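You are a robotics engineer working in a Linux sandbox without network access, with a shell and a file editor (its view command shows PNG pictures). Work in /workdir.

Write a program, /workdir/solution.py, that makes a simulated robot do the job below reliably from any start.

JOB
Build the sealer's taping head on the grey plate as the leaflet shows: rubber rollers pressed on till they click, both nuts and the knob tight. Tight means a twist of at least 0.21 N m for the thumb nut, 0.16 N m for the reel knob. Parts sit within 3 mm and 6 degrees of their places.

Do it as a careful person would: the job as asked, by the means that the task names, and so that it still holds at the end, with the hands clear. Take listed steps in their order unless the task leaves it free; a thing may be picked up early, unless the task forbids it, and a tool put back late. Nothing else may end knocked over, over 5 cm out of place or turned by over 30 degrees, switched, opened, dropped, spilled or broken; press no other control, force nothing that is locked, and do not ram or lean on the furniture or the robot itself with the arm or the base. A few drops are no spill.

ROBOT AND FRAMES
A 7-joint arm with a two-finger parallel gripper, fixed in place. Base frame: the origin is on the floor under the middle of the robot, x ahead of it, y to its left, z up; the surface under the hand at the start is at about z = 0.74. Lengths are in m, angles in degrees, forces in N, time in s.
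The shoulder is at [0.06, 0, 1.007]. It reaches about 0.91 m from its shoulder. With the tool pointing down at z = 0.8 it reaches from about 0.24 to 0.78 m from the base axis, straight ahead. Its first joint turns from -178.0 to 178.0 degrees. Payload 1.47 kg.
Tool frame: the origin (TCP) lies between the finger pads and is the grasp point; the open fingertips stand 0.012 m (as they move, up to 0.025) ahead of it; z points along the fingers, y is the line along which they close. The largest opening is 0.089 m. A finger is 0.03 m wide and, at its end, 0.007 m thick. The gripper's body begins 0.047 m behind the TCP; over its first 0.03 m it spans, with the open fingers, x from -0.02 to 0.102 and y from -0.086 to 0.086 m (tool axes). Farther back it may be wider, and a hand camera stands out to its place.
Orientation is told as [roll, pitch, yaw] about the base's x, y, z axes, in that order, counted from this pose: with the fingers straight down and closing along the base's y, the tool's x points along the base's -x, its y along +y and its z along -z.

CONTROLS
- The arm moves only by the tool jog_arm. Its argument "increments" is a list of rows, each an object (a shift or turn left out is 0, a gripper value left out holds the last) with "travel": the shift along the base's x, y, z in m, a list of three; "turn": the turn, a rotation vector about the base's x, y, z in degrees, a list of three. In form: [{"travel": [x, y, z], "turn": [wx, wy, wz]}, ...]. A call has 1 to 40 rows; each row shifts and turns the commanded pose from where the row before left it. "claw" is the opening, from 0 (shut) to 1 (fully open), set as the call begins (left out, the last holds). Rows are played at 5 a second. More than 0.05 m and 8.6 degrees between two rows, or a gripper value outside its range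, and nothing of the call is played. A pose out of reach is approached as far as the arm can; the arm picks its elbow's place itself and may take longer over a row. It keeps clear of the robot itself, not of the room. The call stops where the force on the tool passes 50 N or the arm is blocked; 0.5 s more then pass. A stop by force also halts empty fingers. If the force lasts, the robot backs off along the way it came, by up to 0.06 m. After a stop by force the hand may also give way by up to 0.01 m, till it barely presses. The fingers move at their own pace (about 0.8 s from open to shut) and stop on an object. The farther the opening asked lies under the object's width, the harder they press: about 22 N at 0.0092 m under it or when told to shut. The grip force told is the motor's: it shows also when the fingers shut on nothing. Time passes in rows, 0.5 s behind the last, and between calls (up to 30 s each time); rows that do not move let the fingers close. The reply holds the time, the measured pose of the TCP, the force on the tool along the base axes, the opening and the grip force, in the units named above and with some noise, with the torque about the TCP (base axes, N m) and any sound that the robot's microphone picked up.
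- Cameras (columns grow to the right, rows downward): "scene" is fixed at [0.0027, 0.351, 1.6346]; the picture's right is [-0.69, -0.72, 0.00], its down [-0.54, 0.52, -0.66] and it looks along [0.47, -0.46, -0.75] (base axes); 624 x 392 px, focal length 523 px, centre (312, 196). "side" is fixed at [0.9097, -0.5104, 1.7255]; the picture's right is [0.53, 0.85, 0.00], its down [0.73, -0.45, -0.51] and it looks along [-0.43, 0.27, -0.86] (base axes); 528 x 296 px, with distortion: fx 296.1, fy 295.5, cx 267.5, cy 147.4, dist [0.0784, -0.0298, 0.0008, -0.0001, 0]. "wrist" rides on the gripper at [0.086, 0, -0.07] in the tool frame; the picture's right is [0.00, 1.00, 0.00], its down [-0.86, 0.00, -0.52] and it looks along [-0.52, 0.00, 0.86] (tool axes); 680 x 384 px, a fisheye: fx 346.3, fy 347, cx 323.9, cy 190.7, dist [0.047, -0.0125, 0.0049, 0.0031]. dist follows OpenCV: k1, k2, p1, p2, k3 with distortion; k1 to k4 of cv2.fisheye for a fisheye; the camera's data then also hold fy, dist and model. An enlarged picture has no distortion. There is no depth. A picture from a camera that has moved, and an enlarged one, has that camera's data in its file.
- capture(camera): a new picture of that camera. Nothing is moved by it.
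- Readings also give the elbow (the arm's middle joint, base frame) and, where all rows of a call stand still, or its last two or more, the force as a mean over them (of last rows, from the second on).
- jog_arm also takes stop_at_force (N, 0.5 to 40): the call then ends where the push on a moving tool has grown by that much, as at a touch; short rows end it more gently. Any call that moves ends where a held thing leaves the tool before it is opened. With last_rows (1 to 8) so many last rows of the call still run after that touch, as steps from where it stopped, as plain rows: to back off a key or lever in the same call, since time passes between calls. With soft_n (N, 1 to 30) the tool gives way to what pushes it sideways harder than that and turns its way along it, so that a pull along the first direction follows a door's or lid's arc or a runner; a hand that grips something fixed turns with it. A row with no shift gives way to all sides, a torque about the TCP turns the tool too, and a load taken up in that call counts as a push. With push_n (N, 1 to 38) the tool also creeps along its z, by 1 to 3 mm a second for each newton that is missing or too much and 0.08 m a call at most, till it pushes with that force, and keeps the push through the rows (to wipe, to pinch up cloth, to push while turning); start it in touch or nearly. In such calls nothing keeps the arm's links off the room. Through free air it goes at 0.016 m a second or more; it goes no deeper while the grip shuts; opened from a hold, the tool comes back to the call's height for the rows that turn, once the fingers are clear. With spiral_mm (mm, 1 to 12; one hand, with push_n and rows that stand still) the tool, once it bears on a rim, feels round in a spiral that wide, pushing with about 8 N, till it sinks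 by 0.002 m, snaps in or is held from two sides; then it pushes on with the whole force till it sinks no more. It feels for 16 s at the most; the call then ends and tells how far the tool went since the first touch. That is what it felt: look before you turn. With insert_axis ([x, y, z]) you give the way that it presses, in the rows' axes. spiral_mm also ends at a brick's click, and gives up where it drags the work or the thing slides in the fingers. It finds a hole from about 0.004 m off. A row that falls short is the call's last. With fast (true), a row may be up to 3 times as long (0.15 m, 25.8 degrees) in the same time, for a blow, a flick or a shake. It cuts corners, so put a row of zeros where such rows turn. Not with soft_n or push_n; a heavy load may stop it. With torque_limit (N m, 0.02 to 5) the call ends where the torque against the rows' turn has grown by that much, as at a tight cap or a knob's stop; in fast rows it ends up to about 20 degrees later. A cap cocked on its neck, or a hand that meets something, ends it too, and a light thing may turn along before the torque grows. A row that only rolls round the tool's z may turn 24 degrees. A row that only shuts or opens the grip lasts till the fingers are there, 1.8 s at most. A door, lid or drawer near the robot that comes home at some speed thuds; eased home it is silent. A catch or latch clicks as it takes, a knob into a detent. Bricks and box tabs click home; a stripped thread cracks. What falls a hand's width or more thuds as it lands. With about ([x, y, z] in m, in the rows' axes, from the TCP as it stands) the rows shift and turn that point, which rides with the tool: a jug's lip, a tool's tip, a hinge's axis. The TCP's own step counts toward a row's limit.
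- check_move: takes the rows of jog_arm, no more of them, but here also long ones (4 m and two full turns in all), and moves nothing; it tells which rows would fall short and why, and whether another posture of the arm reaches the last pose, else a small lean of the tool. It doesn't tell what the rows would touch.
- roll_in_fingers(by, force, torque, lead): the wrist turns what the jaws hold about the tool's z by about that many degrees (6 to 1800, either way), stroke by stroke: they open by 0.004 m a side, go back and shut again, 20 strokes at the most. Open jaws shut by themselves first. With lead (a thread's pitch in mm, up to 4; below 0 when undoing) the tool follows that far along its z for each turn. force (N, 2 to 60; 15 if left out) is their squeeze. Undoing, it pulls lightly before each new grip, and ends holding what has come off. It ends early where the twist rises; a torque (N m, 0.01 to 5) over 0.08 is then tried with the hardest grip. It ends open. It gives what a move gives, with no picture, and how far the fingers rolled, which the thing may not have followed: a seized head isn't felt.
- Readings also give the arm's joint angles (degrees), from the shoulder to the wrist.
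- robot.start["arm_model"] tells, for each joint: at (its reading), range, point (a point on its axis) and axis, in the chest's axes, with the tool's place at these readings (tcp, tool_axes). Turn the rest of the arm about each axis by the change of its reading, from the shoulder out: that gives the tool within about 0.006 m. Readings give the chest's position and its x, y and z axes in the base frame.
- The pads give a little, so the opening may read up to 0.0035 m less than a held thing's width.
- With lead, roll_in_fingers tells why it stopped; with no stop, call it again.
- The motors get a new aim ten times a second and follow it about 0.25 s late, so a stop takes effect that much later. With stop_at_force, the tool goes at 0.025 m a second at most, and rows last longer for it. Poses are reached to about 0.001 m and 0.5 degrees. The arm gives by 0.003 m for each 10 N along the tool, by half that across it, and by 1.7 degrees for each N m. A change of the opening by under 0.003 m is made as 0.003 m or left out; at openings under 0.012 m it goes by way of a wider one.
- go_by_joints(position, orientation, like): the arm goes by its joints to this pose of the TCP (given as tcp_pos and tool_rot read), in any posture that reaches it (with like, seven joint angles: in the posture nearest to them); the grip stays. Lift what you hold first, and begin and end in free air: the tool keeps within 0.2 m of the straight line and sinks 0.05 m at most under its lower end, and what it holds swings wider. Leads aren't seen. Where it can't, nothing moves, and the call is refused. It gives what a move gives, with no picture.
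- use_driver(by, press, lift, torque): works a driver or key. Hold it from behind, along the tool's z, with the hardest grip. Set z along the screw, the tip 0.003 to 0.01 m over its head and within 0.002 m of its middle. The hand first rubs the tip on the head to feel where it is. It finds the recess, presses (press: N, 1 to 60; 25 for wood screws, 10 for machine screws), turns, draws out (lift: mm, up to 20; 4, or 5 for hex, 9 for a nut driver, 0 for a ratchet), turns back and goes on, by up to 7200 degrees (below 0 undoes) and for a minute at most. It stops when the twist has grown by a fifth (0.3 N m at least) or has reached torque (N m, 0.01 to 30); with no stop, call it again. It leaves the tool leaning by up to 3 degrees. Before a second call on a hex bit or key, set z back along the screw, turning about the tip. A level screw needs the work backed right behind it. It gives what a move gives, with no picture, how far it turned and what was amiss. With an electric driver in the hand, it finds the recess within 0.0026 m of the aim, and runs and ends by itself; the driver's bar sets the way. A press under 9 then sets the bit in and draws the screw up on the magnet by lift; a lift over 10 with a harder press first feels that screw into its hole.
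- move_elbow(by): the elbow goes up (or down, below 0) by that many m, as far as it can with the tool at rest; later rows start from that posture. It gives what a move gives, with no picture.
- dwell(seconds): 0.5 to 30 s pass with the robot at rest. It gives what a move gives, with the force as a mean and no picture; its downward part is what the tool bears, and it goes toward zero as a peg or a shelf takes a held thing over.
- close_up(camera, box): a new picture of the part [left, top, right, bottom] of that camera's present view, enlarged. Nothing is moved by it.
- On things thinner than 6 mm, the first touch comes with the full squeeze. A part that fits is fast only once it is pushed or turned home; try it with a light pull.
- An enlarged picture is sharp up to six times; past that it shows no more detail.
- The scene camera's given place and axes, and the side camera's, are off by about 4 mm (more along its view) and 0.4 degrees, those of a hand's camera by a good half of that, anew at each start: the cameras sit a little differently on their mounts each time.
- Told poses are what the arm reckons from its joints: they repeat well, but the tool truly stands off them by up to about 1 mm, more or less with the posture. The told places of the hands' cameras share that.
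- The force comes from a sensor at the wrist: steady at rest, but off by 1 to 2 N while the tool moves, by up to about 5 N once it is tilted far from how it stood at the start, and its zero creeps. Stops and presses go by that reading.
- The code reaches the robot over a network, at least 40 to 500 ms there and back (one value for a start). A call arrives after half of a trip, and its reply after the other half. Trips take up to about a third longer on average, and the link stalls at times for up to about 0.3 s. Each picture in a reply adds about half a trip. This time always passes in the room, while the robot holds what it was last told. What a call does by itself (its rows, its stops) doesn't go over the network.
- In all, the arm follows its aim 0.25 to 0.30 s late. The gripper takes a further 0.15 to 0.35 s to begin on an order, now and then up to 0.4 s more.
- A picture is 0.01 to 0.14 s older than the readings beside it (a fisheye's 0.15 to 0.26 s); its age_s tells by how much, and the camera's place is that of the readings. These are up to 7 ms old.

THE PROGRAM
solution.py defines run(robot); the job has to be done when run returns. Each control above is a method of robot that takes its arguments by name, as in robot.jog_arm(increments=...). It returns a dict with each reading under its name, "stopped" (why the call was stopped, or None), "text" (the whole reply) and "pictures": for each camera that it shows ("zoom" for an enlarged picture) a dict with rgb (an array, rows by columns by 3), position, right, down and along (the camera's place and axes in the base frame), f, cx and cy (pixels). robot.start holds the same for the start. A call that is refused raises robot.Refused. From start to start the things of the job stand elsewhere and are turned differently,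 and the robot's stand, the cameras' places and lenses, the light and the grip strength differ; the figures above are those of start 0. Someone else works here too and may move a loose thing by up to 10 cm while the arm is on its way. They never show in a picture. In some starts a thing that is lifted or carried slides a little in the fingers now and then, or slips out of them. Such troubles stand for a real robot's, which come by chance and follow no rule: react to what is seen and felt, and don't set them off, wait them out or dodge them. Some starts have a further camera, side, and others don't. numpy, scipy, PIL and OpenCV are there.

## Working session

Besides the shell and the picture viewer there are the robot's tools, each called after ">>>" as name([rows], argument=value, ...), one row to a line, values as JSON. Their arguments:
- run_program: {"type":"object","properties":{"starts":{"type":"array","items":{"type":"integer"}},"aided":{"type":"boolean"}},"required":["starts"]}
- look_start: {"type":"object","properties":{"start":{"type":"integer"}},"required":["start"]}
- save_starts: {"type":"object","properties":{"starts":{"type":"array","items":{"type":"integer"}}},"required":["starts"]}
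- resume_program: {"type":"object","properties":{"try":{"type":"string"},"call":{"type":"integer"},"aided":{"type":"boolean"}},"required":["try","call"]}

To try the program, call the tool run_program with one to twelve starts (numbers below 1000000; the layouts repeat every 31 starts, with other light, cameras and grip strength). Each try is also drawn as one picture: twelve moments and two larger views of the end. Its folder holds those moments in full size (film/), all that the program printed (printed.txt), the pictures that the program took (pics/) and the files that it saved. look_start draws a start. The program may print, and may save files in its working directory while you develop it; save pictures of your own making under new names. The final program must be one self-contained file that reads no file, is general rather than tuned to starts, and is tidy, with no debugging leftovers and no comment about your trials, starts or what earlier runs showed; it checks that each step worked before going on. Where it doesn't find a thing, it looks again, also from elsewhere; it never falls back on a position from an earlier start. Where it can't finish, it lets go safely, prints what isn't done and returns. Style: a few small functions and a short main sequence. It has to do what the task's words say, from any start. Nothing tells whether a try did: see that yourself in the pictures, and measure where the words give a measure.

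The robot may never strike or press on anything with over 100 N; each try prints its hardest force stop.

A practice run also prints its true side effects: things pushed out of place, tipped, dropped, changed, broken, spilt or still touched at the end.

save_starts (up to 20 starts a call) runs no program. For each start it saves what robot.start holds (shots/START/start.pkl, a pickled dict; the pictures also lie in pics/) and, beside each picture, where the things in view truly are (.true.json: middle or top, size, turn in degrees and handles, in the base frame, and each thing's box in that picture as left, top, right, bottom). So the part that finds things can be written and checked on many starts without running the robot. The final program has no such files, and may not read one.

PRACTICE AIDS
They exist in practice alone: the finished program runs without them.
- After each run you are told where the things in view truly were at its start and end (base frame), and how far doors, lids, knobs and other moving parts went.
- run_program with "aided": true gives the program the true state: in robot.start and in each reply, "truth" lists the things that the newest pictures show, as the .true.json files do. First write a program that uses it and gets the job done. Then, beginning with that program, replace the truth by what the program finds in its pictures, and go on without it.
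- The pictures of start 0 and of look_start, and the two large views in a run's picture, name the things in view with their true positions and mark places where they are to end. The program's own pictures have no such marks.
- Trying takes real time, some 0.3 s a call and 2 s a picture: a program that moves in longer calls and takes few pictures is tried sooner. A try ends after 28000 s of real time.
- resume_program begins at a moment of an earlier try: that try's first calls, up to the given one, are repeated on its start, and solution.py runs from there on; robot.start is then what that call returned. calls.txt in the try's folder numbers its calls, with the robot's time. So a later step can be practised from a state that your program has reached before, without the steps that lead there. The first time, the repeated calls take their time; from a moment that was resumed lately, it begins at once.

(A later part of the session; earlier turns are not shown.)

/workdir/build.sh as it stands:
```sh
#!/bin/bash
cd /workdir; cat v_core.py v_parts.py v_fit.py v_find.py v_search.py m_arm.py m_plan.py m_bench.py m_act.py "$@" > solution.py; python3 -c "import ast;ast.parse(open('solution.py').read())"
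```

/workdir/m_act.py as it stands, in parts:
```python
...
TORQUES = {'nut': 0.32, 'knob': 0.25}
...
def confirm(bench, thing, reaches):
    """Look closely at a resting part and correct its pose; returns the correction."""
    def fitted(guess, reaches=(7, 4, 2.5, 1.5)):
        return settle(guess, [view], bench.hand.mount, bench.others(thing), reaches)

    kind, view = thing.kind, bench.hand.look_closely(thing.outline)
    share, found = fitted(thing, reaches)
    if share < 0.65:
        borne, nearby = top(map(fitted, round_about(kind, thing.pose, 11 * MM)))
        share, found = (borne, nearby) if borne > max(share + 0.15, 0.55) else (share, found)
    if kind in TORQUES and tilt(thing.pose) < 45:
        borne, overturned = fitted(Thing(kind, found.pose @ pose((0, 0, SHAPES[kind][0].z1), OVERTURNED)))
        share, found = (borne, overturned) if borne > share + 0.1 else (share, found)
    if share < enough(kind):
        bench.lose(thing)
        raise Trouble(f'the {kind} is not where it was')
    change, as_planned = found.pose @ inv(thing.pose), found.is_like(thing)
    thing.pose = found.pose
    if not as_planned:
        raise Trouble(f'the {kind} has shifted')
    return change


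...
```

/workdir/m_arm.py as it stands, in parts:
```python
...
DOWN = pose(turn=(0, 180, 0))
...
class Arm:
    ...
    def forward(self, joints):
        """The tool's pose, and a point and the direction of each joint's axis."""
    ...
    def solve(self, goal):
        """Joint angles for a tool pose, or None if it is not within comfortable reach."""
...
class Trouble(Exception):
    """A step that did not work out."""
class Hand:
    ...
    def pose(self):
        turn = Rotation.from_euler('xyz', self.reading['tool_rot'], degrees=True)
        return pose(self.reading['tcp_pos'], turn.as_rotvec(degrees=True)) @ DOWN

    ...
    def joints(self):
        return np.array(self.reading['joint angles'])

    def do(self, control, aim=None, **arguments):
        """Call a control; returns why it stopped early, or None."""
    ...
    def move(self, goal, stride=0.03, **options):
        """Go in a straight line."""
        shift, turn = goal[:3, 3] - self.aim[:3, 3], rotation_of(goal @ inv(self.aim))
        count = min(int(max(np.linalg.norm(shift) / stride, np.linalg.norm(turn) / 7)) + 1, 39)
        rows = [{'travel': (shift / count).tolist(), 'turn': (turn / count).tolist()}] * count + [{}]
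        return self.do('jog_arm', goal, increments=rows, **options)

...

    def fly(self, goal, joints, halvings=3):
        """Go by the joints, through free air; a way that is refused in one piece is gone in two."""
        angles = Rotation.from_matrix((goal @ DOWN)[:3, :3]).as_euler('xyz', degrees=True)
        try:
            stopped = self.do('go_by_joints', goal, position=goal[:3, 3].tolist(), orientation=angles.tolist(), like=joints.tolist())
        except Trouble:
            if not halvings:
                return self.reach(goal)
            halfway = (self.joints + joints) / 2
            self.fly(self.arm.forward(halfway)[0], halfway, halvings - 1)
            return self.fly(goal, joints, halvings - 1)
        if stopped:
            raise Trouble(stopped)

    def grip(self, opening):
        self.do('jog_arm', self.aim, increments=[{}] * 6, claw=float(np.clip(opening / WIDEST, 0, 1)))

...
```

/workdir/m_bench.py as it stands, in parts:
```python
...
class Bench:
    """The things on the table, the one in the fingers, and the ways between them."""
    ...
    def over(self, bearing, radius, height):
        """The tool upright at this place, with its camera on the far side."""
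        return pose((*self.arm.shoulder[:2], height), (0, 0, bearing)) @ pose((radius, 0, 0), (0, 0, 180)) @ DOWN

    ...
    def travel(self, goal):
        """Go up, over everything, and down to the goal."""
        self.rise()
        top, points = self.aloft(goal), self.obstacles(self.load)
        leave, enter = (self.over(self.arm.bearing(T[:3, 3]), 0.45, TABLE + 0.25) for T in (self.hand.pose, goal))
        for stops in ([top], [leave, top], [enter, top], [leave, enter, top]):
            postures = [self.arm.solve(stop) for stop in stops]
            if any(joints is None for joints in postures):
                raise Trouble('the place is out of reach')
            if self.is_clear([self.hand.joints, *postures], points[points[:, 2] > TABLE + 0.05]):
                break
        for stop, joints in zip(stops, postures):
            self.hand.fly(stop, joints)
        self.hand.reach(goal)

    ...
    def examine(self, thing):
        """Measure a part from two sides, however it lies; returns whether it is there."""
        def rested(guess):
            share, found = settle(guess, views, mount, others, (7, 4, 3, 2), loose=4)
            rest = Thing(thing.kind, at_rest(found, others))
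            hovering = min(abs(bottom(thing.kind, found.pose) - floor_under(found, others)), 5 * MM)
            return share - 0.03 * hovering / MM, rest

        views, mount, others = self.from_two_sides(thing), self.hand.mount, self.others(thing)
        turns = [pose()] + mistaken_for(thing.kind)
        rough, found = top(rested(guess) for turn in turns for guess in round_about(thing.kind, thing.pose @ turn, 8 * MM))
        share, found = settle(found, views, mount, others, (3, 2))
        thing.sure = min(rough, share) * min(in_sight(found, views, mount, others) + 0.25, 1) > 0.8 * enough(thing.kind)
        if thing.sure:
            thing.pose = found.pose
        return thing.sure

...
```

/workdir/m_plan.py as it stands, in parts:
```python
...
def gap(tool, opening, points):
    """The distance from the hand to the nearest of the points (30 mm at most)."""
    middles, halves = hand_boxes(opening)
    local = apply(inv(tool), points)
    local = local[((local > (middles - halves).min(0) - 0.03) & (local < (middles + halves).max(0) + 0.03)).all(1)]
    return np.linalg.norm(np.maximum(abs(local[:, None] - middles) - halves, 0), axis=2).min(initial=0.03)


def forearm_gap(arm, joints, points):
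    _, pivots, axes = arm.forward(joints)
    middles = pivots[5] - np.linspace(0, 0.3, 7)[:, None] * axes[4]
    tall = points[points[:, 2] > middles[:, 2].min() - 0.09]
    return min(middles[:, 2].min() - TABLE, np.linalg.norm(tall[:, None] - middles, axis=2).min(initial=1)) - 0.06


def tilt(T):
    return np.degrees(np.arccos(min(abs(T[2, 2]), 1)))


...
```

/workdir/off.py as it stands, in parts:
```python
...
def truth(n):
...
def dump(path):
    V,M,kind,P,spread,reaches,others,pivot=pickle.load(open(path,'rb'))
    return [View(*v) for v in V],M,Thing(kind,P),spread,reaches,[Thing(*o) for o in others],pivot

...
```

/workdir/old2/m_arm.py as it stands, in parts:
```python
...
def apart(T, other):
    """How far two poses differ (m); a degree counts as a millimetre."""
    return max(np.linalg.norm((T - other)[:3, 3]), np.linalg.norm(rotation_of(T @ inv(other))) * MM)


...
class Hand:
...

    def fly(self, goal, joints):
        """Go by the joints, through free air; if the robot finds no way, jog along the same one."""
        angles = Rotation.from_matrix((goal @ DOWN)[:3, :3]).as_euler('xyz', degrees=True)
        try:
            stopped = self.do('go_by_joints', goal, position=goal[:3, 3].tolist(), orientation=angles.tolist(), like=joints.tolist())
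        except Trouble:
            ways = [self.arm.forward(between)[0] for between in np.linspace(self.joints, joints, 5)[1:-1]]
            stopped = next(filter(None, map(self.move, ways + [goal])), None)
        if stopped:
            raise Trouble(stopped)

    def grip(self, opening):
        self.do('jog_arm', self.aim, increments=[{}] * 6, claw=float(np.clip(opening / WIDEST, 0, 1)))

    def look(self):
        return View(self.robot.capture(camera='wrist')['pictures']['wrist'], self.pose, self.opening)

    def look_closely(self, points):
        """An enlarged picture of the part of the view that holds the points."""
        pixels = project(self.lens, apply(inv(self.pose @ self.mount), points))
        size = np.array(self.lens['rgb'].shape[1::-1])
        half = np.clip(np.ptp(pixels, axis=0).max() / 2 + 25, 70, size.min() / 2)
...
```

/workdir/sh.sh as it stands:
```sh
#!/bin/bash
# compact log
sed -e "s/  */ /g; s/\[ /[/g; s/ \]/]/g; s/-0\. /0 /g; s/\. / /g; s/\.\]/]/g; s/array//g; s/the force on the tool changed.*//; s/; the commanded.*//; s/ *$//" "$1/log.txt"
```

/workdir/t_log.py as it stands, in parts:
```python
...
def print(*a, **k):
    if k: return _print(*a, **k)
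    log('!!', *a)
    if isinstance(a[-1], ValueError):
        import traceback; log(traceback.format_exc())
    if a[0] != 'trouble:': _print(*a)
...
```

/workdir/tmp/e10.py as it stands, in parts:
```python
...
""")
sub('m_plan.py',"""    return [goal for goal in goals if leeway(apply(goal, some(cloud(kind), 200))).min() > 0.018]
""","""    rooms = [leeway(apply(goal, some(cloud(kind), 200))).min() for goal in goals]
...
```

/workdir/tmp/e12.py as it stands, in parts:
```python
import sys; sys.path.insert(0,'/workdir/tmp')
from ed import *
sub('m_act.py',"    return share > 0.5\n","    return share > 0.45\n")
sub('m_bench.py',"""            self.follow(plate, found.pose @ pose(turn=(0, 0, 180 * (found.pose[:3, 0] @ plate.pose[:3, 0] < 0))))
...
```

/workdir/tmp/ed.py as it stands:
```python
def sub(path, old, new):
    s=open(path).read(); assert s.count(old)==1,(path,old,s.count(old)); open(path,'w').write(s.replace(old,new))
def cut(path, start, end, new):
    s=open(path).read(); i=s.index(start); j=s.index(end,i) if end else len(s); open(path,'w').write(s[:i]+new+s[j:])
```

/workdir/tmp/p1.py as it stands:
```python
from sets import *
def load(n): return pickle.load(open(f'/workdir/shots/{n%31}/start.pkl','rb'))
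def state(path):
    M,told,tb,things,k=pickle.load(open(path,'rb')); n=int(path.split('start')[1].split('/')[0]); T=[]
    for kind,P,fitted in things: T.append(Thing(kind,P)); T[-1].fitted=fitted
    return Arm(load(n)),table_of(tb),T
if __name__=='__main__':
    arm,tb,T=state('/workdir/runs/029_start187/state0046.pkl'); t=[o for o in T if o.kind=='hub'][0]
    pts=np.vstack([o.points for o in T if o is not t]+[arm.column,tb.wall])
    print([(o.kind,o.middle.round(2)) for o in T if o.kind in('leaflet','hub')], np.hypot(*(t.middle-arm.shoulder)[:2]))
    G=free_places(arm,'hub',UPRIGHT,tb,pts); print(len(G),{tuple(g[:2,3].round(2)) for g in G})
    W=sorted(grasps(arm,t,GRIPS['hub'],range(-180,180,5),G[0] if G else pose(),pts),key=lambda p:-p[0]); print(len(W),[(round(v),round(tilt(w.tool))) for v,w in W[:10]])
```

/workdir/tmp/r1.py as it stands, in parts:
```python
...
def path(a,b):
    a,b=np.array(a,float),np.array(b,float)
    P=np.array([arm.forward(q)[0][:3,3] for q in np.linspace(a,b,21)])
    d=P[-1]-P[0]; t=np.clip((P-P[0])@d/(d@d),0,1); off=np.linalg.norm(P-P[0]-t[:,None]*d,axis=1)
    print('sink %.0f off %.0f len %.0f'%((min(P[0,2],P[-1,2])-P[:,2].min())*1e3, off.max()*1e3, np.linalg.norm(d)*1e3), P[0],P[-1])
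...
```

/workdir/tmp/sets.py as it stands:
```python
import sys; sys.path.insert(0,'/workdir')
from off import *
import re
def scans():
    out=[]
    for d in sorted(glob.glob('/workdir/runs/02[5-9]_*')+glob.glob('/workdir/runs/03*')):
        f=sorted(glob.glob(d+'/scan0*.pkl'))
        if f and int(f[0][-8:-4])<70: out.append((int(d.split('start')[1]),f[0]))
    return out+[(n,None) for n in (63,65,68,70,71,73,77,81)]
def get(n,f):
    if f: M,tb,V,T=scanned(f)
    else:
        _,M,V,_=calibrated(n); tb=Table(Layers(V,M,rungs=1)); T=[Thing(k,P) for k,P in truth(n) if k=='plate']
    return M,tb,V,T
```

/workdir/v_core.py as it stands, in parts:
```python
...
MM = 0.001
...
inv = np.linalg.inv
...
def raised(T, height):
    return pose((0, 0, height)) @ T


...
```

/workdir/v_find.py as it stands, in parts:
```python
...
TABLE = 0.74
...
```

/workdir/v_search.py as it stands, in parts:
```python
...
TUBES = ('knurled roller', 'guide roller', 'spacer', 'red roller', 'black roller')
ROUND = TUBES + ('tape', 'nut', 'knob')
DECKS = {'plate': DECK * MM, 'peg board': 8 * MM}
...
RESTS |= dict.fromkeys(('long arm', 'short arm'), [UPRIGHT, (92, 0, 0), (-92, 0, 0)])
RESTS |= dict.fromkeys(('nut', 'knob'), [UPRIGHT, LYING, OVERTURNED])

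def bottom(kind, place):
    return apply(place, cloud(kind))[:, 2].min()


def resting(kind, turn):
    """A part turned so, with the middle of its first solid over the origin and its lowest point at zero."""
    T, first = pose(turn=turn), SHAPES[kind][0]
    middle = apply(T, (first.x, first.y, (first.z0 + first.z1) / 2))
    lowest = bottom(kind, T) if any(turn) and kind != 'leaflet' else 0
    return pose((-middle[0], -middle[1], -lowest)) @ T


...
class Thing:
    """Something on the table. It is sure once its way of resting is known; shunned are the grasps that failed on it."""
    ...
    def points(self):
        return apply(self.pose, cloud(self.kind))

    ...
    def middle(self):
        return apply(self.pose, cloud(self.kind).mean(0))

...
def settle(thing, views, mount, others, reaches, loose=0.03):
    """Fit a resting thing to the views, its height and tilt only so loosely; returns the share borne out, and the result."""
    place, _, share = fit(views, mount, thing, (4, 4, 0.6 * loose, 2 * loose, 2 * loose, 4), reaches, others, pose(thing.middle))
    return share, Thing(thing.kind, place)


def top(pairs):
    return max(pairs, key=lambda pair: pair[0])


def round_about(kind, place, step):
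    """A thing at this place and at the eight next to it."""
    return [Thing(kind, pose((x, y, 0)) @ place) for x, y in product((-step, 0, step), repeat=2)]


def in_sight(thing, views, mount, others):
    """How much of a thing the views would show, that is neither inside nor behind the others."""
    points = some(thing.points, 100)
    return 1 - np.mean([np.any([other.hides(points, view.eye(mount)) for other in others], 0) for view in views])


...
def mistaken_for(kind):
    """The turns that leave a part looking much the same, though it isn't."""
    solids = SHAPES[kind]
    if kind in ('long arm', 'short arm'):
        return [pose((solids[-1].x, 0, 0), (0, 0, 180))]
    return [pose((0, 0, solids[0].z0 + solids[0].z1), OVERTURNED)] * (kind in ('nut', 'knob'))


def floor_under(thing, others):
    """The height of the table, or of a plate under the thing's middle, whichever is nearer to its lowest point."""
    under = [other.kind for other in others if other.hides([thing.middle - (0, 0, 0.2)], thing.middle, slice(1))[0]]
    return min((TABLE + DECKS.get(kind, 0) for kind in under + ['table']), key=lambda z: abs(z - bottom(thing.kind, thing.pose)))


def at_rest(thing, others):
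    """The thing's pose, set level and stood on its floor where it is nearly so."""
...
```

>>> run_program(starts=[0], aided=true)

```text
start 0: the program ran to its end; ended at 22 s after 14 calls; force stops 0; side effects: none; picture: runs/031_start0/film.png
truly, at the start (base frame, m): taping head plate middle [0.472, -0.201, 0.784], turned -84.0 degrees; long swing arm middle [0.645, 0.169, 0.77], turned 117.0 degrees; short swing arm middle [0.327, 0.064, 0.77], turned 162.0 degrees; knurled roller middle [0.387, -0.001, 0.767], turned 75.0 degrees; guide roller middle [0.673, 0.007, 0.767], turned 72.0 degrees; spacer tube middle [0.429, 0.073, 0.769], turned 41.0 degrees; spacer tube middle [0.652, -0.111, 0.769], turned 155.0 degrees; wiping brush middle [0.614, -0.204, 0.764], turned 73.0 degrees; cover plate middle [0.3, -0.297, 0.748], turned 98.0 degrees; reel hub middle [0.542, -0.453, 0.772], turned -61.0 degrees; parcel tape roll middle [0.43, -0.648, 0.764], turned -97.0 degrees; rubber roller middle [0.526, 0.266, 0.757], turned 131.0 degrees; rubber roller middle [0.322, -0.116, 0.757], turned -54.0 degrees; thumb nut middle [0.691, -0.5, 0.747], turned -18.0 degrees; thumb nut middle [0.357, -0.486, 0.747], turned -112.0 degrees; reel knob middle [0.416, -0.533, 0.75], turned 74.0 degrees
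truly, at the end (base frame, m): taping head plate middle [0.472, -0.201, 0.784], turned -84.0 degrees; long swing arm middle [0.645, 0.169, 0.77], turned 117.0 degrees; short swing arm middle [0.327, 0.064, 0.77], turned 162.0 degrees; knurled roller middle [0.387, -0.001, 0.767], turned 75.0 degrees; guide roller middle [0.673, 0.007, 0.767], turned 72.0 degrees; spacer tube middle [0.429, 0.073, 0.769], turned 41.0 degrees; spacer tube middle [0.652, -0.111, 0.769], turned 155.0 degrees; wiping brush middle [0.614, -0.204, 0.764], turned 73.0 degrees; cover plate middle [0.3, -0.297, 0.748], turned 98.0 degrees; reel hub middle [0.542, -0.453, 0.772], turned -61.0 degrees; parcel tape roll middle [0.43, -0.648, 0.764], turned -97.0 degrees; rubber roller middle [0.526, 0.266, 0.757], turned 131.0 degrees; rubber roller middle [0.322, -0.116, 0.757], turned -54.0 degrees; thumb nut middle [0.691, -0.5, 0.747], turned -18.0 degrees; thumb nut middle [0.357, -0.486, 0.747], turned -112.0 degrees; reel knob middle [0.416, -0.533, 0.75], turned 74.0 degrees
0 0 0.0 0.8
2 0 0.017 0.8
-4 0 0.034 0.9
6 0 0.052 0.9
-10 0 0.088 1.0
15 0 0.129 1.8
-25 0 0.214 2.1
50 0 0.421 2.5
0 20 0.0 1.9
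0 60 0.001 1.5
0 -60 0.0 3.2
jog1 0.7
```

```bash
cd /workdir; cat > tmp/e13.py <<'EOF'
import sys; sys.path.insert(0,'/workdir/tmp')
from ed import *
cut('m_arm.py',"    def fly(self, goal, joints, halvings=3):","    def grip(self",'''    def fly(self, goal, joints):
        """Go by the joints through free air, or in a straight line where that is refused."""
        angles = Rotation.from_matrix((goal @ DOWN)[:3, :3]).as_euler('xyz', degrees=True)
        try:
            stopped = self.do('go_by_joints', goal, position=goal[:3, 3].tolist(), orientation=angles.tolist(), like=joints.tolist())
        except Trouble:
            stopped = self.move(goal)
        if stopped:
            raise Trouble(stopped)

    def carry(self, joints):
        """Go to a posture at a gentle pace, so that a part that slips is not thrown; the elbow is set right piece by piece."""
        pieces = int((abs(joints - self.joints) / (20, 20, 20, 20, 30, 30, 60)).max()) + 1
        for posture in np.linspace(self.joints, joints, pieces + 1)[1:]:
            goal = self.arm.forward(posture)[0]
            stopped = self.move(goal, stride=0.02)
            if stopped:
                raise Trouble(stopped)
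            self.fly(goal, posture)

''')
sub('m_bench.py',"""            self.hand.fly(stop, joints)
""","""            if self.load:
                self.hand.carry(joints)
            else:
                self.hand.fly(stop, joints)
""")
EOF
python3 tmp/e13.py; cat > t_e10.py <<'EOF'


def run(robot):
    b = Bench(robot); h = b.hand; rng = np.random.default_rng(1); out = open('log.txt', 'w', buffering=1)
    np.set_printoptions(precision=0, suppress=True, linewidth=200)
    b.travel(b.over(0, .5, TABLE + .25)); n = 0; _fly = h.fly; diffs = []
    def fly(goal, joints):
        diffs.append((h.joints - joints, apart(goal, h.pose) / MM)); _fly(goal, joints)
    h.fly = fly
    while n < 16:
        T = b.over(rng.uniform(-40, 60), rng.uniform(.3, .75), TABLE + .16) @ pose(turn=(0, 0, rng.uniform(-160, 160))) @ pose(turn=(0, rng.uniform(-60, 60) * (n > 4), 0))
        q = b.arm.solve(T)
        if q is None: continue
        n += 1; diffs.clear(); t = h.reading['clock']; q0 = h.joints; h.carry(q)
        print(q0, q, len(diffs), 'max', abs(np.array([d for d, _ in diffs])).max(0), 'short %.0f' % max(e for _, e in diffs), 'end', h.joints - q, 't %.0f' % (h.reading['clock'] - t), file=out)
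EOF
./build.sh t_e10.py
cat > tmp/x1.py <<'EOF'
from sets import *
from multiprocessing import Pool
import time
def work(f):
    views,mount,thing,_,_,others,_=dump(f)
    def rested(guess):
        share, found = settle(guess, views, mount, others, (7, 4, 3, 2), loose=4)
        rest = Thing(thing.kind, at_rest(found, others))
        hovering = min(abs(bottom(thing.kind, found.pose) - floor_under(found, others)), 5 * MM)
        return share - 0.03 * hovering / MM, rest
    t0=time.time()
    rough,found=top(rested(g) for turn in [pose()]+mistaken_for(thing.kind) for g in round_about(thing.kind,thing.pose@turn,8*MM))
    ang=lambda t:np.degrees(np.arccos(t.pose[2,2].clip(-1,1)))
    out=f'{f[18:45]} {rough:.2f} {settle(found,views,mount,others,(3,2))[0]:.2f} {(found.middle/MM).round()} {ang(found):.0f} t{time.time()-t0:.0f}'
    for at in (thing,found):
        R=[rested(Thing(thing.kind,pose((*at.middle[:2],TABLE),(0,0,yaw))@resting(thing.kind,(0,lean,0)))) for yaw in range(0,360,45) for lean in (30,60,120,150)]
        r,g=top(R); r2,g2=top(map(rested,round_about(g.kind,g.pose,3*MM)))
        out+=f' | {r:.2f} {ang(g):.0f} > {r2:.2f} {settle(g2,views,mount,others,(3,2))[0]:.2f} {(g2.middle/MM).round()} {ang(g2):.0f}'
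    return out+f' t{time.time()-t0:.0f}'
fs=sorted(glob.glob('/workdir/runs/028_start164/f1[0-3]*_examine_knob.pkl')+glob.glob('/workdir/runs/030_start227/f0*_examine_nut.pkl'))
print('\n'.join(Pool(2).map(work,fs,1)))
EOF
cd tmp; python3 x1.py
```

```text
start164/f1042_examine_knob 0.59 0.56 [580. -48. 752.] 0 t4 | 0.56 0 > 0.57 0.54 [580. -48. 752.] 0 | 0.55 0 > 0.57 0.57 [580. -48. 752.] 0 t19
start164/f1078_examine_knob 0.21 0.25 [611.  24. 755.] 18 t4 | 0.53 154 > 0.54 0.54 [612.  23. 756.] 154 | 0.53 154 > 0.54 0.55 [612.  23. 756.] 154 t19
start164/f1117_examine_knob 0.38 0.24 [402. 244. 772.] 90 t3 | 0.08 51 > 0.05 0.14 [397. 252. 759.] 52 | 0.13 48 > 0.13 0.15 [400. 251. 758.] 48 t18
start164/f1143_examine_knob 0.43 0.36 [532. 314. 760.] 90 t3 | 0.03 160 > 0.03 0.03 [536. 307. 754.] 160 | 0.06 32 > 0.15 0.13 [522. 312. 755.] 28 t17
start164/f1199_examine_knob 0.21 0.19 [610.  26. 756.] 154 t3 | 0.49 153 > 0.50 0.53 [612.  23. 756.] 153 | 0.49 153 > 0.51 0.53 [612.  23. 756.] 153 t19
start164/f1205_examine_knob 0.31 0.05 [521. 119. 772.] 90 t4 | 0.20 90 > 0.18 0.16 [527. 109. 760.] 90 | 0.11 90 > 0.18 0.04 [520. 124. 760.] 90 t19
start164/f1231_examine_knob 0.39 0.44 [538. 311. 772.] 90 t3 | 0.33 90 > 0.41 0.40 [537. 312. 760.] 90 | 0.05 155 > 0.05 0.12 [529. 300. 755.] 158 t18
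start164/f1258_examine_knob 0.34 0.10 [542.  82. 760.] 90 t4 | 0.12 104 > 0.37 0.16 [549.  77. 760.] 90 | 0.12 65 > 0.30 0.33 [547.  87. 761.] 76 t19
start164/f1285_examine_knob 0.41 0.18 [556. 285. 772.] 90 t3 | 0.30 90 > 0.33 0.36 [560. 279. 772.] 90 | 0.26 90 > 0.33 0.34 [562. 278. 772.] 90 t18
start164/f1343_examine_knob 0.31 0.42 [612.  23. 753.] 163 t3 | 0.48 154 > 0.49 0.51 [612.  23. 756.] 154 | 0.49 154 > 0.49 0.51 [612.  23. 756.] 154 t18
start227/f0352_examine_nut. 0.34 0.37 [ 346. -378.  752.] 151 t3 | 0.70 121 > 0.68 0.73 [ 344. -378.  755.] 120 | 0.67 120 > 0.69 0.72 [ 344. -378.  755.] 120 t17
start227/f0415_examine_nut. 0.36 0.37 [ 348. -378.  751.] 23 t3 | 0.61 116 > 0.68 0.73 [ 344. -378.  755.] 121 | 0.67 121 > 0.68 0.74 [ 344. -378.  755.] 121 t17
start227/f0441_examine_nut. 0.20 0.31 [ 345. -378.  757.] 163 t3 | 0.69 121 > 0.70 0.70 [ 344. -378.  755.] 121 | 0.70 121 > 0.70 0.70 [ 344. -378.  755.] 121 t17
start227/f0484_examine_nut. 0.26 0.28 [ 352. -374.  766.] 71 t3 | 0.69 121 > 0.70 0.76 [ 344. -378.  755.] 121 | 0.31 163 > 0.27 0.31 [ 348. -375.  750.] 163 t18
start227/f0544_examine_nut. 0.29 0.27 [ 345. -379.  754.] 90 t3 | 0.36 31 > 0.55 0.55 [ 346. -378.  753.] 58 | 0.70 121 > 0.71 0.75 [ 344. -378.  755.] 121 t18
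start227/f0576_examine_nut. 0.80 0.79 [633. 153. 746.] 180 t3 | 0.53 0 > 0.55 0.56 [633. 153. 749.] 0 | 0.52 0 > 0.53 0.56 [633. 153. 749.] 0 t18
```

>>> run_program(starts=[0], aided=true)

```text
start 0: the program ran to its end; ended at 171 s after 116 calls; force stops 0; side effects: none; picture: runs/032_start0/film.png
truly, at the start (base frame, m): taping head plate middle [0.472, -0.201, 0.784], turned -84.0 degrees; long swing arm middle [0.645, 0.169, 0.77], turned 117.0 degrees; short swing arm middle [0.327, 0.064, 0.77], turned 162.0 degrees; knurled roller middle [0.387, -0.001, 0.767], turned 75.0 degrees; guide roller middle [0.673, 0.007, 0.767], turned 72.0 degrees; spacer tube middle [0.429, 0.073, 0.769], turned 41.0 degrees; spacer tube middle [0.652, -0.111, 0.769], turned 155.0 degrees; wiping brush middle [0.614, -0.204, 0.764], turned 73.0 degrees; cover plate middle [0.3, -0.297, 0.748], turned 98.0 degrees; reel hub middle [0.542, -0.453, 0.772], turned -61.0 degrees; parcel tape roll middle [0.43, -0.648, 0.764], turned -97.0 degrees; rubber roller middle [0.526, 0.266, 0.757], turned 131.0 degrees; rubber roller middle [0.322, -0.116, 0.757], turned -54.0 degrees; thumb nut middle [0.691, -0.5, 0.747], turned -18.0 degrees; thumb nut middle [0.357, -0.486, 0.747], turned -112.0 degrees; reel knob middle [0.416, -0.533, 0.75], turned 74.0 degrees
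truly, at the end (base frame, m): taping head plate middle [0.472, -0.201, 0.784], turned -84.0 degrees; long swing arm middle [0.645, 0.169, 0.77], turned 117.0 degrees; short swing arm middle [0.327, 0.064, 0.77], turned 162.0 degrees; knurled roller middle [0.387, -0.001, 0.767], turned 75.0 degrees; guide roller middle [0.673, 0.007, 0.767], turned 72.0 degrees; spacer tube middle [0.429, 0.073, 0.769], turned 41.0 degrees; spacer tube middle [0.652, -0.111, 0.769], turned 155.0 degrees; wiping brush middle [0.614, -0.204, 0.764], turned 73.0 degrees; cover plate middle [0.3, -0.297, 0.748], turned 98.0 degrees; reel hub middle [0.542, -0.453, 0.772], turned -61.0 degrees; parcel tape roll middle [0.43, -0.648, 0.764], turned -97.0 degrees; rubber roller middle [0.526, 0.266, 0.757], turned 131.0 degrees; rubber roller middle [0.322, -0.116, 0.757], turned -54.0 degrees; thumb nut middle [0.691, -0.5, 0.747], turned -18.0 degrees; thumb nut middle [0.357, -0.486, 0.747], turned -112.0 degrees; reel knob middle [0.416, -0.533, 0.75], turned 74.0 degrees
```

```bash
cd /workdir; sed -e "s/  */ /g; s/\[ /[/g; s/-0\./0/g; s/\.//g" runs/032_start0/log.txt
```

```text
[-3 5 3 107 0 68 0] [-9 8 0 119 0 53 105] 2 max [7 0 7 0 1 0 1] short 1 end [2 0 -2 0 0 0 0] t 7
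[-7 8 -2 119 0 53 104] [15 -26 0 154 0 53 81] 2 max [5 0 5 0 2 0 2] short 1 end [-1 0 1 0 1 0 0] t 6
[14 -26 1 154 1 53 81] [-7 41 0 70 0 69 -63] 5 max [6 0 6 0 3 0 1] short 1 end [-1 0 2 0 -1 0 1] t 13
[-8 41 2 70 -1 69 -62] [-27 7 0 121 0 53 -95] 3 max [1 0 2 0 0 0 0] short 1 end [1 0 -2 0 0 0 0] t 8
[-25 7 -2 120 0 53 -95] [35 -3 0 132 0 51 -5] 4 max [27 1 27 0 2 0 2] short 1 end [1 0 -1 0 0 0 0] t 13
[36 -3 -1 132 0 51 -5] [28 24 0 109 -81 31 109] 3 max [7 0 8 0 3 2 1] short 1 end [0 0 0 0 0 0 0] t 8
[28 24 0 109 -81 31 109] [43 3 0 139 -10 8 12] 3 max [14 0 14 1 6 2 4] short 1 end [-11 0 10 0 -2 0 2] t 8
[32 3 10 139 -12 8 14] [-17 34 0 88 -42 51 92] 3 max [12 1 16 1 10 4 5] short 1 end [-1 0 2 0 -1 1 0] t 13
[-18 34 2 88 -43 52 92] [-5 46 0 71 -51 78 -65] 3 max [3 0 5 1 3 2 1] short 1 end [-1 0 2 0 -2 1 1] t 10
[-7 46 2 71 -53 78 -64] [45 48 0 57 3 73 119] 4 max [2 1 4 1 3 1 1] short 1 end [-1 0 2 0 -2 0 1] t 14
[43 48 2 58 1 72 120] [-1 -40 0 168 -34 43 82] 6 max [7 0 7 0 2 1 2] short 1 end [-1 0 1 0 1 0 -1] t 17
[-2 -40 1 168 -32 42 81] [36 -1 0 131 20 55 -111] 4 max [9 0 9 0 6 2 4] short 1 end [1 0 -1 0 0 0 0] t 13
[37 -2 -1 131 20 55 -111] [40 61 0 43 21 130 24] 5 max [2 0 5 1 3 1 2] short 1 end [2 0 -4 1 2 0 -2] t 12
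[41 61 -4 43 23 130 22] [10 2 0 129 35 67 50] 5 max [5 1 5 1 2 1 1] short 1 end [5 0 -4 0 0 0 0] t 11
[14 2 -4 129 36 67 50] [19 -17 0 152 46 63 52] 2 max [1 0 1 0 0 0 0] short 0 end [-1 0 1 0 0 0 0] t 5
[19 -17 1 152 46 63 52] [-17 19 0 107 27 84 37] 3 max [11 0 12 0 1 1 1] short 1 end [1 0 -2 0 0 0 0] t 9
```

```bash
cd /workdir; cat > tmp/e14.py <<'EOF'
import sys; sys.path.insert(0,'/workdir/tmp')
from ed import *
sub('m_arm.py',"""                raise Trouble(stopped)
            self.fly(goal, posture)
""","""                raise Trouble(stopped)
            if abs(self.joints - posture).max() > 8 or apart(goal, self.pose) > 3 * MM:
                self.fly(goal, posture)
""")
sub('m_bench.py',"""        rough, found = top(rested(guess) for turn in turns for guess in round_about(thing.kind, thing.pose @ turn, 8 * MM))
""","""        rough, found = top(rested(guess) for turn in turns for guess in round_about(thing.kind, thing.pose @ turn, 8 * MM))
        rough, found = top([(rough, found), *map(rested, propped(found))])
""")
sub('m_bench.py',"min(in_sight(found, views, mount, others) + 0.25, 1)","min(1.4 * in_sight(found, views, mount, others), 1)")
sub('v_search.py',"""def floor_under(""",'''def propped(thing):
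    """The ways in which a nut or a knob may lean on something at this place."""
    return [Thing(thing.kind, pose((*thing.middle[:2], TABLE), (0, 0, yaw)) @ resting(thing.kind, (0, lean, 0)))
            for lean, yaw in product((30, 60, 120, 150), range(0, 360, 45)) if thing.kind in CAPS]


def floor_under(''')
sub('v_search.py',"ROUND = TUBES + ('tape', 'nut', 'knob')","CAPS = ('nut', 'knob')\nROUND = TUBES + CAPS + ('tape',)")
sub('v_search.py',"RESTS |= dict.fromkeys(('nut', 'knob'),","RESTS |= dict.fromkeys(CAPS,")
sub('v_search.py',"* (kind in ('nut', 'knob'))","* (kind in CAPS)")
s=open('m_act.py').read().replace(' in TORQUES',' in CAPS'); open('m_act.py','w').write(s)
EOF
python3 tmp/e14.py; ./sh.sh runs/030_start229 | awk '$1>=412 && $1<=470' | cut -c1-170;  ./sh.sh runs/030_start220 | awk '($1>=200 && $1<=228) || ($1>=360 && $1<=400)' | cut -c1-170
```

```text
 417 exam red roller ok [675.2 201.5 757.6] [0 -2 -0.7] [-0.3 -2.2 -0] best 0.86 last 0.74
 417 TAKE red roller [675.2 199.5 757] tilt 30/90 >60/0 [18 36 0 108 -58 16 -98]
 421 conf red roller [0.8 0.4 0] [0 0 -0] 0.99
 424 conf red roller [2.7 -1 0] [0 0.1 -2] 0.76 TRUE [-3.7 0 0] tilt 90/90
 427 jog_ shut F [-0.7 -1.8 0.2] z 30.0 w 34.0 g 26
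 432 load red roller [1.6 0 -1.6 0 -0.7 -0.3] 0.77 0.99
 434 jog_ s4 F [-1.1 -1.4 -0.2] z 59.2 w 34.0 g 26 row 9: the arm was blocked (forearm on something outside)
 434 !! trouble: something is in the way on the table
 438 load red roller [0.1 0 0 0 0 -0] 0.99 0.99
 440 jog_ s4 F [-0.7 -1.6 0.9] z 40.2 w 34.0 g 26 row 10:
 442 STEP red roller clock 1142 wall 1812 cpu 210
 442 TAKE red roller [665 215 765.1] tilt 0/0 >0/0 [20 45 0 81 0 54 5]
 447 conf red roller [0.2 0 0] [0 -0.1 -0] 1.00
 450 conf red roller [-0.8 -0.2 0] [0 -0.1 0] 0.99
 453 jog_ shut F [-0.8 -1.5 0.6] z 49.7 w 34.0 g 26
 457 load red roller [0.3 0 -0.2 0.1 0.7 -0] 0.86 0.94
 457 fit take_aim long arm [-1.2 0.4 0 0 0 0.4] 0.81
 459 jog_ s10 F [-1.3 -1.1 1.3] z 69.0 w 33.5 g 26 row 13:
 464 jog_ s36 F [-1.9 -0.7 2.9] z 94.4 w 14.0 g 0 row 22:
 468 jog_ s36 F [-1.3 -1.4 1.6] z 94.2 w 14.0 g 0 row 21:
 470 seat red roller -0.1 1.00
 470 STEP black roller clock 1192 wall 1868 cpu 212
 201 seat cover 1.1 0.94
 201 STEP nut clock 361 wall 767 cpu 146
 201 TAKE nut [330.9 -453.8 748.6] tilt 0/0 >0/0 [-59 28 0 115 0 37 1]
 205 conf nut [-0.6 0.2 0] [0 0 -0] 0.71 flip 0.39
 208 conf nut [0.2 -0.2 0] [0 0 0] 0.76 flip 0.36
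 211 jog_ shut F [-0.2 0.2 0.1] z 27.6 w 27.6 g 28
 215 load nut [-0.1 0.4 0 0 0 0] 0.60 0.57
 215 fit take_aim plate [0.1 -0.6 0 0 0 0] 0.80
 217 jog_ s8 F [-0.3 -0.2 -0.6] z 113.7 w 27.6 g 28 row 4:
 220 load nut [2.1 0.1 -1.3 0 -4 -0] 0.47 0.60
 220 fit take_aim plate [0 0.2 0 0 0 -0] 0.48
 220 !! trouble: the nut sits askew in the fingers
 224 load nut [0 0.1 0 0 0 0] 0.59 0.58
 226 jog_ s4 F [-0.6 0.4 0] z 27.1 w 27.6 g 28 row 10:
 228 STEP nut clock 411 wall 824 cpu 151
 228 TAKE nut [365 -475 748.6] tilt 0/0 >0/0 [-57 34 0 106 0 41 3]
 361 jog_ shut F [-0.8 0.4 -0.8] z 29.7 w 33.6 g 28
 365 load black roller [0.1 0.4 -0.2 0 0.1 0.2] 0.83 0.92
 367 jog_ s4 F [-0.7 0.6 -0.1] z 29.6 w 33.6 g 28 row 9:
 369 STEP black roller clock 1152 wall 1817 cpu 181
 369 TAKE black roller [365 -475 756.9] tilt 55/90 >35/0 [-55 41 0 141 5 -57 0]
 374 conf black roller [0.5 1.4 0] [0 0 0.4] 0.87
 377 conf black roller [0.1 -0.2 0] [0 0 0.1] 0.89
 380 jog_ shut F [-0.7 0.1 -0.6] z 27.6 w 33.6 g 28
 385 load black roller [1.1 0.3 -0.9 -0.4 3.4 1.2] 0.63 0.81 TRUE [-2.7 0.2 -1] tilt 180/4
 387 jog_ s4 F [-0.4 0 -0.2] z 49.5 w 33.6 g 27 row 8:
 389 STEP black roller clock 1193 wall 1857 cpu 185
 389 TAKE black roller [395 245 765.1] tilt 0/0 >0/0 [36 8 0 140 0 31 6]
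 393 conf black roller [-3.5 -2 0] [0 0 -0] 0.98 TRUE [1.5 1 0.9] tilt 176/0
 396 conf black roller [-0.6 0 0] [0 -0.1 -0.1] 0.98 TRUE [2.1 1 0.9] tilt 176/0
 399 jog_ shut F [-0.8 -0.1 -0.7] z 50.1 w 33.6 g 28
```

```bash
cd /workdir; grep -l "blocked" runs/0[23]*/log.txt | xargs grep -h "blocked" | sed -e "s/  */ /g" | cut -c1-150; cat > tmp/x2.py <<'EOF'
from p1 import *
d='/workdir/runs/030_start229/'
arm,tb,T=state(sorted(glob.glob(d+'state04*.pkl'))[0])
V,M,t,*_=dump(d+'f0432_look_at_load_red.pkl'); tool=raised(V[0].tool,0); tool[2,3]=TABLE+.0592
q=arm.solve(tool); print(vec(tool),tool[:3,2],q); _,p,a=arm.forward(q); print(p[3:],a[4])
for o in T:
    if o.kind!='red roller': print(o.kind,o.middle,round(forearm_gap(arm,q,o.points),3),round(gap(tool,.034,o.points),3),o.points[:,2].max().round(3))
print(vec(tb.pose), forearm_gap(arm,q,tb.wall))
EOF
cd tmp; python3 x2.py; ls ../runs/030_start229/film ../runs/030_start229/pics | head -30
```

```text
 104 jog_ F [-0.6 0.9 1.2] z 139.2 w 18.9 g 27 row 5: the arm was blocked (arm near the robot's body) 
 104 T stopped in row 5: the arm was blocked (arm near the robot's body); the commanded pose is now the measured one
 434 jog_ s4 F [-1.1 -1.4 -0.2] z 59.2 w 34.0 g 26 row 9: the arm was blocked (forearm on something outside) 
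[ 683.7   118.3   799.2  -139.62  -37.19  -80.51] [ 0.75  0.43 -0.5 ] [ -2.5   46.85   0.   118.19 -38.53 -47.65  10.53]
[[ 0.31 -0.01  1.17]
 [ 0.47 -0.02  0.86]
 [ 0.47 -0.02  0.86]
 [ 0.57  0.05  0.87]] [ 0.26 -0.01 -0.97]
plate [ 0.47 -0.24  0.75] 0.023 0.03 0.827
cover [ 0.51 -0.18  0.81] 0.018 0.03 0.826
leaflet [ 0.81 -0.19  0.87] 0.058 0.03 1.012
peg board [0.54 0.05 0.74] 0.058 0.027 0.762
tape [ 0.47 -0.67  0.76] 0.058 0.03 0.788
hub [ 0.51 -0.52  0.76] 0.058 0.03 0.804
long arm [ 0.46 -0.13  0.77] 0.057 0.03 0.811
short arm [ 0.48 -0.24  0.77] 0.058 0.03 0.811
black roller [ 0.64 -0.31  0.76] 0.058 0.03 0.776
brush [ 0.38 -0.01  0.76] 0.041 0.03 0.788
knob [ 0.39 -0.54  0.75] 0.058 0.03 0.76
nut [ 0.5  -0.1   0.82] 0.014 0.03 0.83
nut [ 0.51 -0.26  0.82] 0.058 0.03 0.83
knurled roller [ 0.5  -0.16  0.78] 0.058 0.03 0.807
guide roller [ 0.51 -0.2   0.78] 0.058 0.03 0.807
spacer [ 0.51 -0.26  0.78] 0.058 0.03 0.809
spacer [ 0.5  -0.1   0.78] 0.028 0.03 0.81
[ 600. -260.  740.    0.    0.    0.] 0.05831054404194819
../runs/030_start229/film:
00_0s.png
01_41s.png
02_113s.png
03_165s.png
04_236s.png
05_328s.png
06_452s.png
07_675s.png
08_1080s.png
09_1264s.png
10_1483s.png
11_1682s.png

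../runs/030_start229/pics:
000_scene.json
000_scene.png
000_side.json
000_side.png
000_wrist.json
000_wrist.png
004_wrist.json
004_wrist.png
007_wrist.json
007_wrist.png
011_wrist.json
011_wrist.png
015_wrist.json
015_wrist.png
018_wrist.json
```

```bash
cd /workdir; cat tmp/r8.py; cat > tmp/e15.py <<'EOF'
import sys; sys.path.insert(0,'/workdir/tmp')
from ed import *
sub('m_plan.py',"""def forearm_gap(arm, joints, points):
    _, pivots, axes = arm.forward(joints)
    middles = pivots[5] - np.linspace(0, 0.3, 7)[:, None] * axes[4]
""",'''def forearm_gap(arm, joints, points):
    """The room around the forearm and the wrist's housing, taken as a row of balls."""
    _, pivots, axes = arm.forward(joints)
    middles = pivots[5] - np.vstack([np.outer(np.linspace(0, 0.3, 7), axes[4]), np.outer((-0.04, 0.04), axes[5])])
''')
EOF
python3 tmp/e15.py; cd tmp; python3 x2.py | grep "nut\|cover\|brush"
```

```text
from sets import *
from multiprocessing import Pool
import time
def scene(n):
    f=[f for m,f in scans() if f and m%31==n][0]; M,tb,V,T=scanned(f)
    things=[Thing(k if k!='roller' else 'red roller',P) for k,P in truth(n)]
    st=sorted(glob.glob(os.path.dirname(f)+'/state0*.pkl'))
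    if st: things=[Thing(k,P) for k,P,_ in pickle.load(open(st[0],'rb'))[3]]
    return Arm(load(n)),tb,things
def chain(arm,tb,things,t):
    pts=np.vstack([o.points for o in things if o is not t]+[arm.column,tb.wall]); step=[s for s in STEPS if s.kind==t.kind][0]
    base=[o for o in things if o.kind=='plate'][0].pose
    if step.base!='plate': s0=[s for s in STEPS if s.kind==step.base][0]; base=base@s0.seat@pose(turn=(0,0,s0.yaws[0]))
    seats=[base@step.seat@pose(turn=(0,0,y)) for y in step.yaws]; out=[]; t0=time.time(); P0=t.pose
    for _ in range(5):
        w=plan(arm,t,GRIPS[t.kind],[0],seats,pts)
        if w: out.append('fit'); break
        w=plan_regrasp(arm,t,tb,pts,seats)
        if not w: out.append('NONE'); break
        g=w.goal@inv(w.place)@w.tool
        out.append('%s%.0f>%.0f:%.0f'%('*'*(w.grip.spare<.012),tilt(w.tool),tilt(g),np.degrees(np.arccos(np.clip(w.goal[2,2],-1,1))))); t.pose=w.goal
    t.pose=P0
    return ' '.join(out)+' %.0fs'%(time.time()-t0)
def work(n):
    arm,tb,things=scene(n); rng=np.random.default_rng(n); out=[f'== {n}']
    for kind in ('nut','knob','brush','short arm','spacer','cover'):
        if not any(o.kind==kind for o in things): continue
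        t=[o for o in things if o.kind==kind][0]; P0=t.pose; tree=cKDTree(np.vstack([o.points for o in things if o is not t]))
        for turn in RESTS.get(kind,[UPRIGHT])[-3:][int(kind not in('cover','brush')):]:
            for _ in range(300):
                t.pose=pose((*(P0[:2,3]+rng.normal(0,.05,2)),TABLE),(0,0,rng.uniform(0,360)))@resting(kind,turn)
                d=tree.query(t.points)[0].min()
                if .002<d<(.012 if kind=='cover' else 1) and tb.margin(t.points).min()>0: break
            out.append(f'  {kind} {turn} r{np.hypot(*(t.middle-arm.shoulder)[:2]):.2f} gap{d*1e3:.0f}: '+chain(arm,tb,things,t))
        t.pose=P0
    return '\n'.join(out)
if __name__=='__main__': print('\n'.join(Pool(2).map(work,[int(a) for a in sys.argv[1:]],1)))
cover [ 0.51 -0.18  0.81] -0.001 0.03 0.826
brush [ 0.38 -0.01  0.76] 0.022 0.03 0.788
nut [ 0.5  -0.1   0.82] -0.013 0.03 0.83
nut [ 0.51 -0.26  0.82] 0.052 0.03 0.83
```

```bash
cd /workdir; grep -l "near the robot's body" runs/0*/log.txt; cat > tmp/x3.py <<'EOF'
from sets import *
import collections
R=collections.defaultdict(list)
for d in sorted(glob.glob('/workdir/runs/028_*')+glob.glob('/workdir/runs/030_*')):
    n=int(d.split('start')[1]); T=truth(n)
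    for kind in ('nut','knob','spacer','knurled','guide'):
        fs=sorted(glob.glob(d+f'/f*_confirm_{kind}.pkl'))
        for a,b in zip(fs,fs[1:]):
            if int(b.split('/f')[-1][:4])-int(a.split('/f')[-1][:4])>4: continue
            (Va,M,ta,_,_,oa,_),(Vb,_,tb,_,_,ob,_)=dump(a),dump(b)
            if tb.pose[2,2]<.999 or tilt(Vb[0].tool)>1: continue
            sa,A=settle(ta,Va,M,oa,(6,4,2.5,1.5)); sb,B=settle(tb,Vb,M,ob,(3,2,1.5))
            if min(sa,sb)<.45: continue
            P=min((P for k,P in T if k==tb.kind),key=lambda P:np.linalg.norm(P[:2,3]-B.pose[:2,3])); Ri=inv(Vb[0].tool)[:3,:3]
            e=Ri@(P-B.pose)[:3,3]/MM; e2=Ri@(P-A.pose)[:3,3]/MM
            if abs(e[:2]).max()<4: R[kind].append([*e[:2],*e2[:2]])
for k,v in R.items(): print(k,len(v),'true-minus-fit near xy, far xy',np.mean(v,0),np.std(v,0))
# attempts
for d in sorted(glob.glob('/workdir/runs/030_*')):
    out=[];c=0
    for l in open(d+'/log.txt'):
        if ' s8 ' in l: c+=1
        if 'ENGAGED' in l: out.append(l.split()[2]+str(c)); c=0
    print(d[-3:],out)
EOF
cd tmp; python3 x3.py
```

```text
runs/026_start125/log.txt
nut 20 true-minus-fit near xy, far xy [ 0.64 -0.48  0.46 -0.49] [0.76 0.54 0.81 0.54]
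spacer 26 true-minus-fit near xy, far xy [ 0.51 -0.43  0.37 -0.5 ] [0.89 0.53 0.74 0.56]
guide 15 true-minus-fit near xy, far xy [ 0.47 -0.32  0.37 -0.45] [0.78 0.58 0.84 0.53]
knob 10 true-minus-fit near xy, far xy [ 0.85 -0.33  0.59 -0.34] [0.76 0.58 0.63 0.54]
knurled 14 true-minus-fit near xy, far xy [ 0.5  -0.35  0.42 -0.33] [0.88 0.6  0.77 0.55]
217 ['nut1', 'nut1', 'knob1']
219 ['nut1', 'nut1', 'knob1']
220 ['nut2', 'nut1', 'knob1']
221 ['nut1', 'nut1', 'knob1']
222 ['nut1', 'nut1', 'knob1']
224 ['nut1']
227 ['nut1', 'nut1', 'knob1']
229 ['nut1', 'nut1', 'knob3']
```

```bash
cd /workdir/tmp; sed -i 's/^from sets import \*/from p1 import */' r8.py; timeout 570 python3 r8.py 0 7 10 12 2>&1 | awk '/==/{print;next}{printf "%s |", $0} END{print ""}' | sed -e "s/  */ /g" | cut -c1-900
```

```text
== 0
 nut (0, 90, 0) r0.58 gap31: 0>0:90 30>60:0 fit 10s | nut (180, 0, 0) r0.59 gap22: *60>30:90 30>60:0 fit 11s | knob (0, 90, 0) r0.64 gap13: 30>60:0 fit 10s | knob (180, 0, 0) r0.63 gap43: 60>30:90 33>60:0 fit 13s | brush (-90, 0, 0) r0.59 gap10: 30>60:0 fit 4s | brush (90, 0, 0) r0.66 gap26: 30>60:0 fit 3s | brush (0, 90, 0) r0.63 gap45: *30>60:90 30>60:0 fit 14s | short arm (92, 0, 0) r0.27 gap35: 2>2:92 32>60:0 fit 10s | short arm (-92, 0, 0) r0.34 gap5: 15>15:92 32>60:0 fit 13s | spacer (0, 90, 0) r0.34 gap6: 30>60:0 fit 14s | cover (0, 0, 0) r0.48 gap3: *0>0:0 fit 5s |== 7
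 nut (0, 90, 0) r0.64 gap57: 30>60:0 fit 5s | nut (180, 0, 0) r0.67 gap41: *0>0:180 *0>0:180 *0>0:180 *0>0:180 *0>0:180 337s | knob (0, 90, 0) r0.59 gap88: 30>60:0 fit 3s | knob (180, 0, 0) r0.63 gap73: 60>30:90 60>30:0 fit 2s | brush (-90, 0, 0) r0.70 gap33: 50>40:0 fit 1s | brush (90, 0, 0) r0.68 gap10: *30>60:0 fit 1s | brush (0, 90, 0) r0.75 gap61: *30>60:90 30>60:0 fit 2s | short arm (92, 0, 0) r0.44 gap2: *32>60:0 fit 1s | short arm (-92, 0, 0) r0.43 gap19: 49>45:0 fit 1s | spacer (0, 90, 0) r0.76 gap67: *33>60:0 fit 7s | cover (0, 0, 0) r0.39 gap7: *0>0:0 fit 1s |== 10
 nut (0, 90, 0) r0.51 gap72: 30>60:0 fit 5s | nut (180, 0, 0) r0.51 gap30: *60>30:90 30>60:0 fit 13s | knob (0, 90, 0) r0.66 gap54: 33>60:0 fit 10s | knob (180, 0, 0) r0.71 gap126: 60>30:90 33>60:0 fit 13s | brush (-90, 0, 0) r0.30 gap10: 30>60:0 fit 3s | brush (90, 0, 0) r0.30 gap20: 30>60:0 fit 4s | brush (0, 90, 0) r0.30 gap18: *30>60:0 fit 3s | short arm (92, 0, 0) r0.26 gap69: 32>60:0 fit 4s | short arm (-92, 0, 0) r0.27 gap6: 32>60:0 fit 5s | spacer (0, 90, 0) r0.32 gap17: 45>45:0 fit 11s | cover (0, 0, 0) r0.30 gap5: fit 0s |== 12
 nut (0, 90, 0) r0.42 gap43: 30>60:0 fit 4s | nut (180, 0, 0) r0.42 gap15: *60>30:90 60>30:0 fit 12s | knob (0, 90, 0) r0.67 gap61: 0>0:90 60>30:0 fit 11s | knob (180, 0, 0) r0.58 gap113: 60>30:90 33>60:0 fit 15s | brush (-90, 0, 0) r0.31 gap33: 50>40:0 fit 2s | brush (90, 0, 0) r0.30 gap30: 0>0:90 30>60:0 fit 6s | brush (0, 90, 0) r0.36 gap24: *30>60:90 30>60:0 fit 6s | short arm (92, 0, 0) r0.25 gap43: 18>18:92 32>60:0 fit 10s | short arm (-92, 0, 0) r0.34 gap3: 32>60:0 fit 4s | spacer (0, 90, 0) r0.44 gap3: 15>0:90 55>35:0 fit 17s | cover (0, 0, 0) r0.38 gap7: fit 0s |
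```

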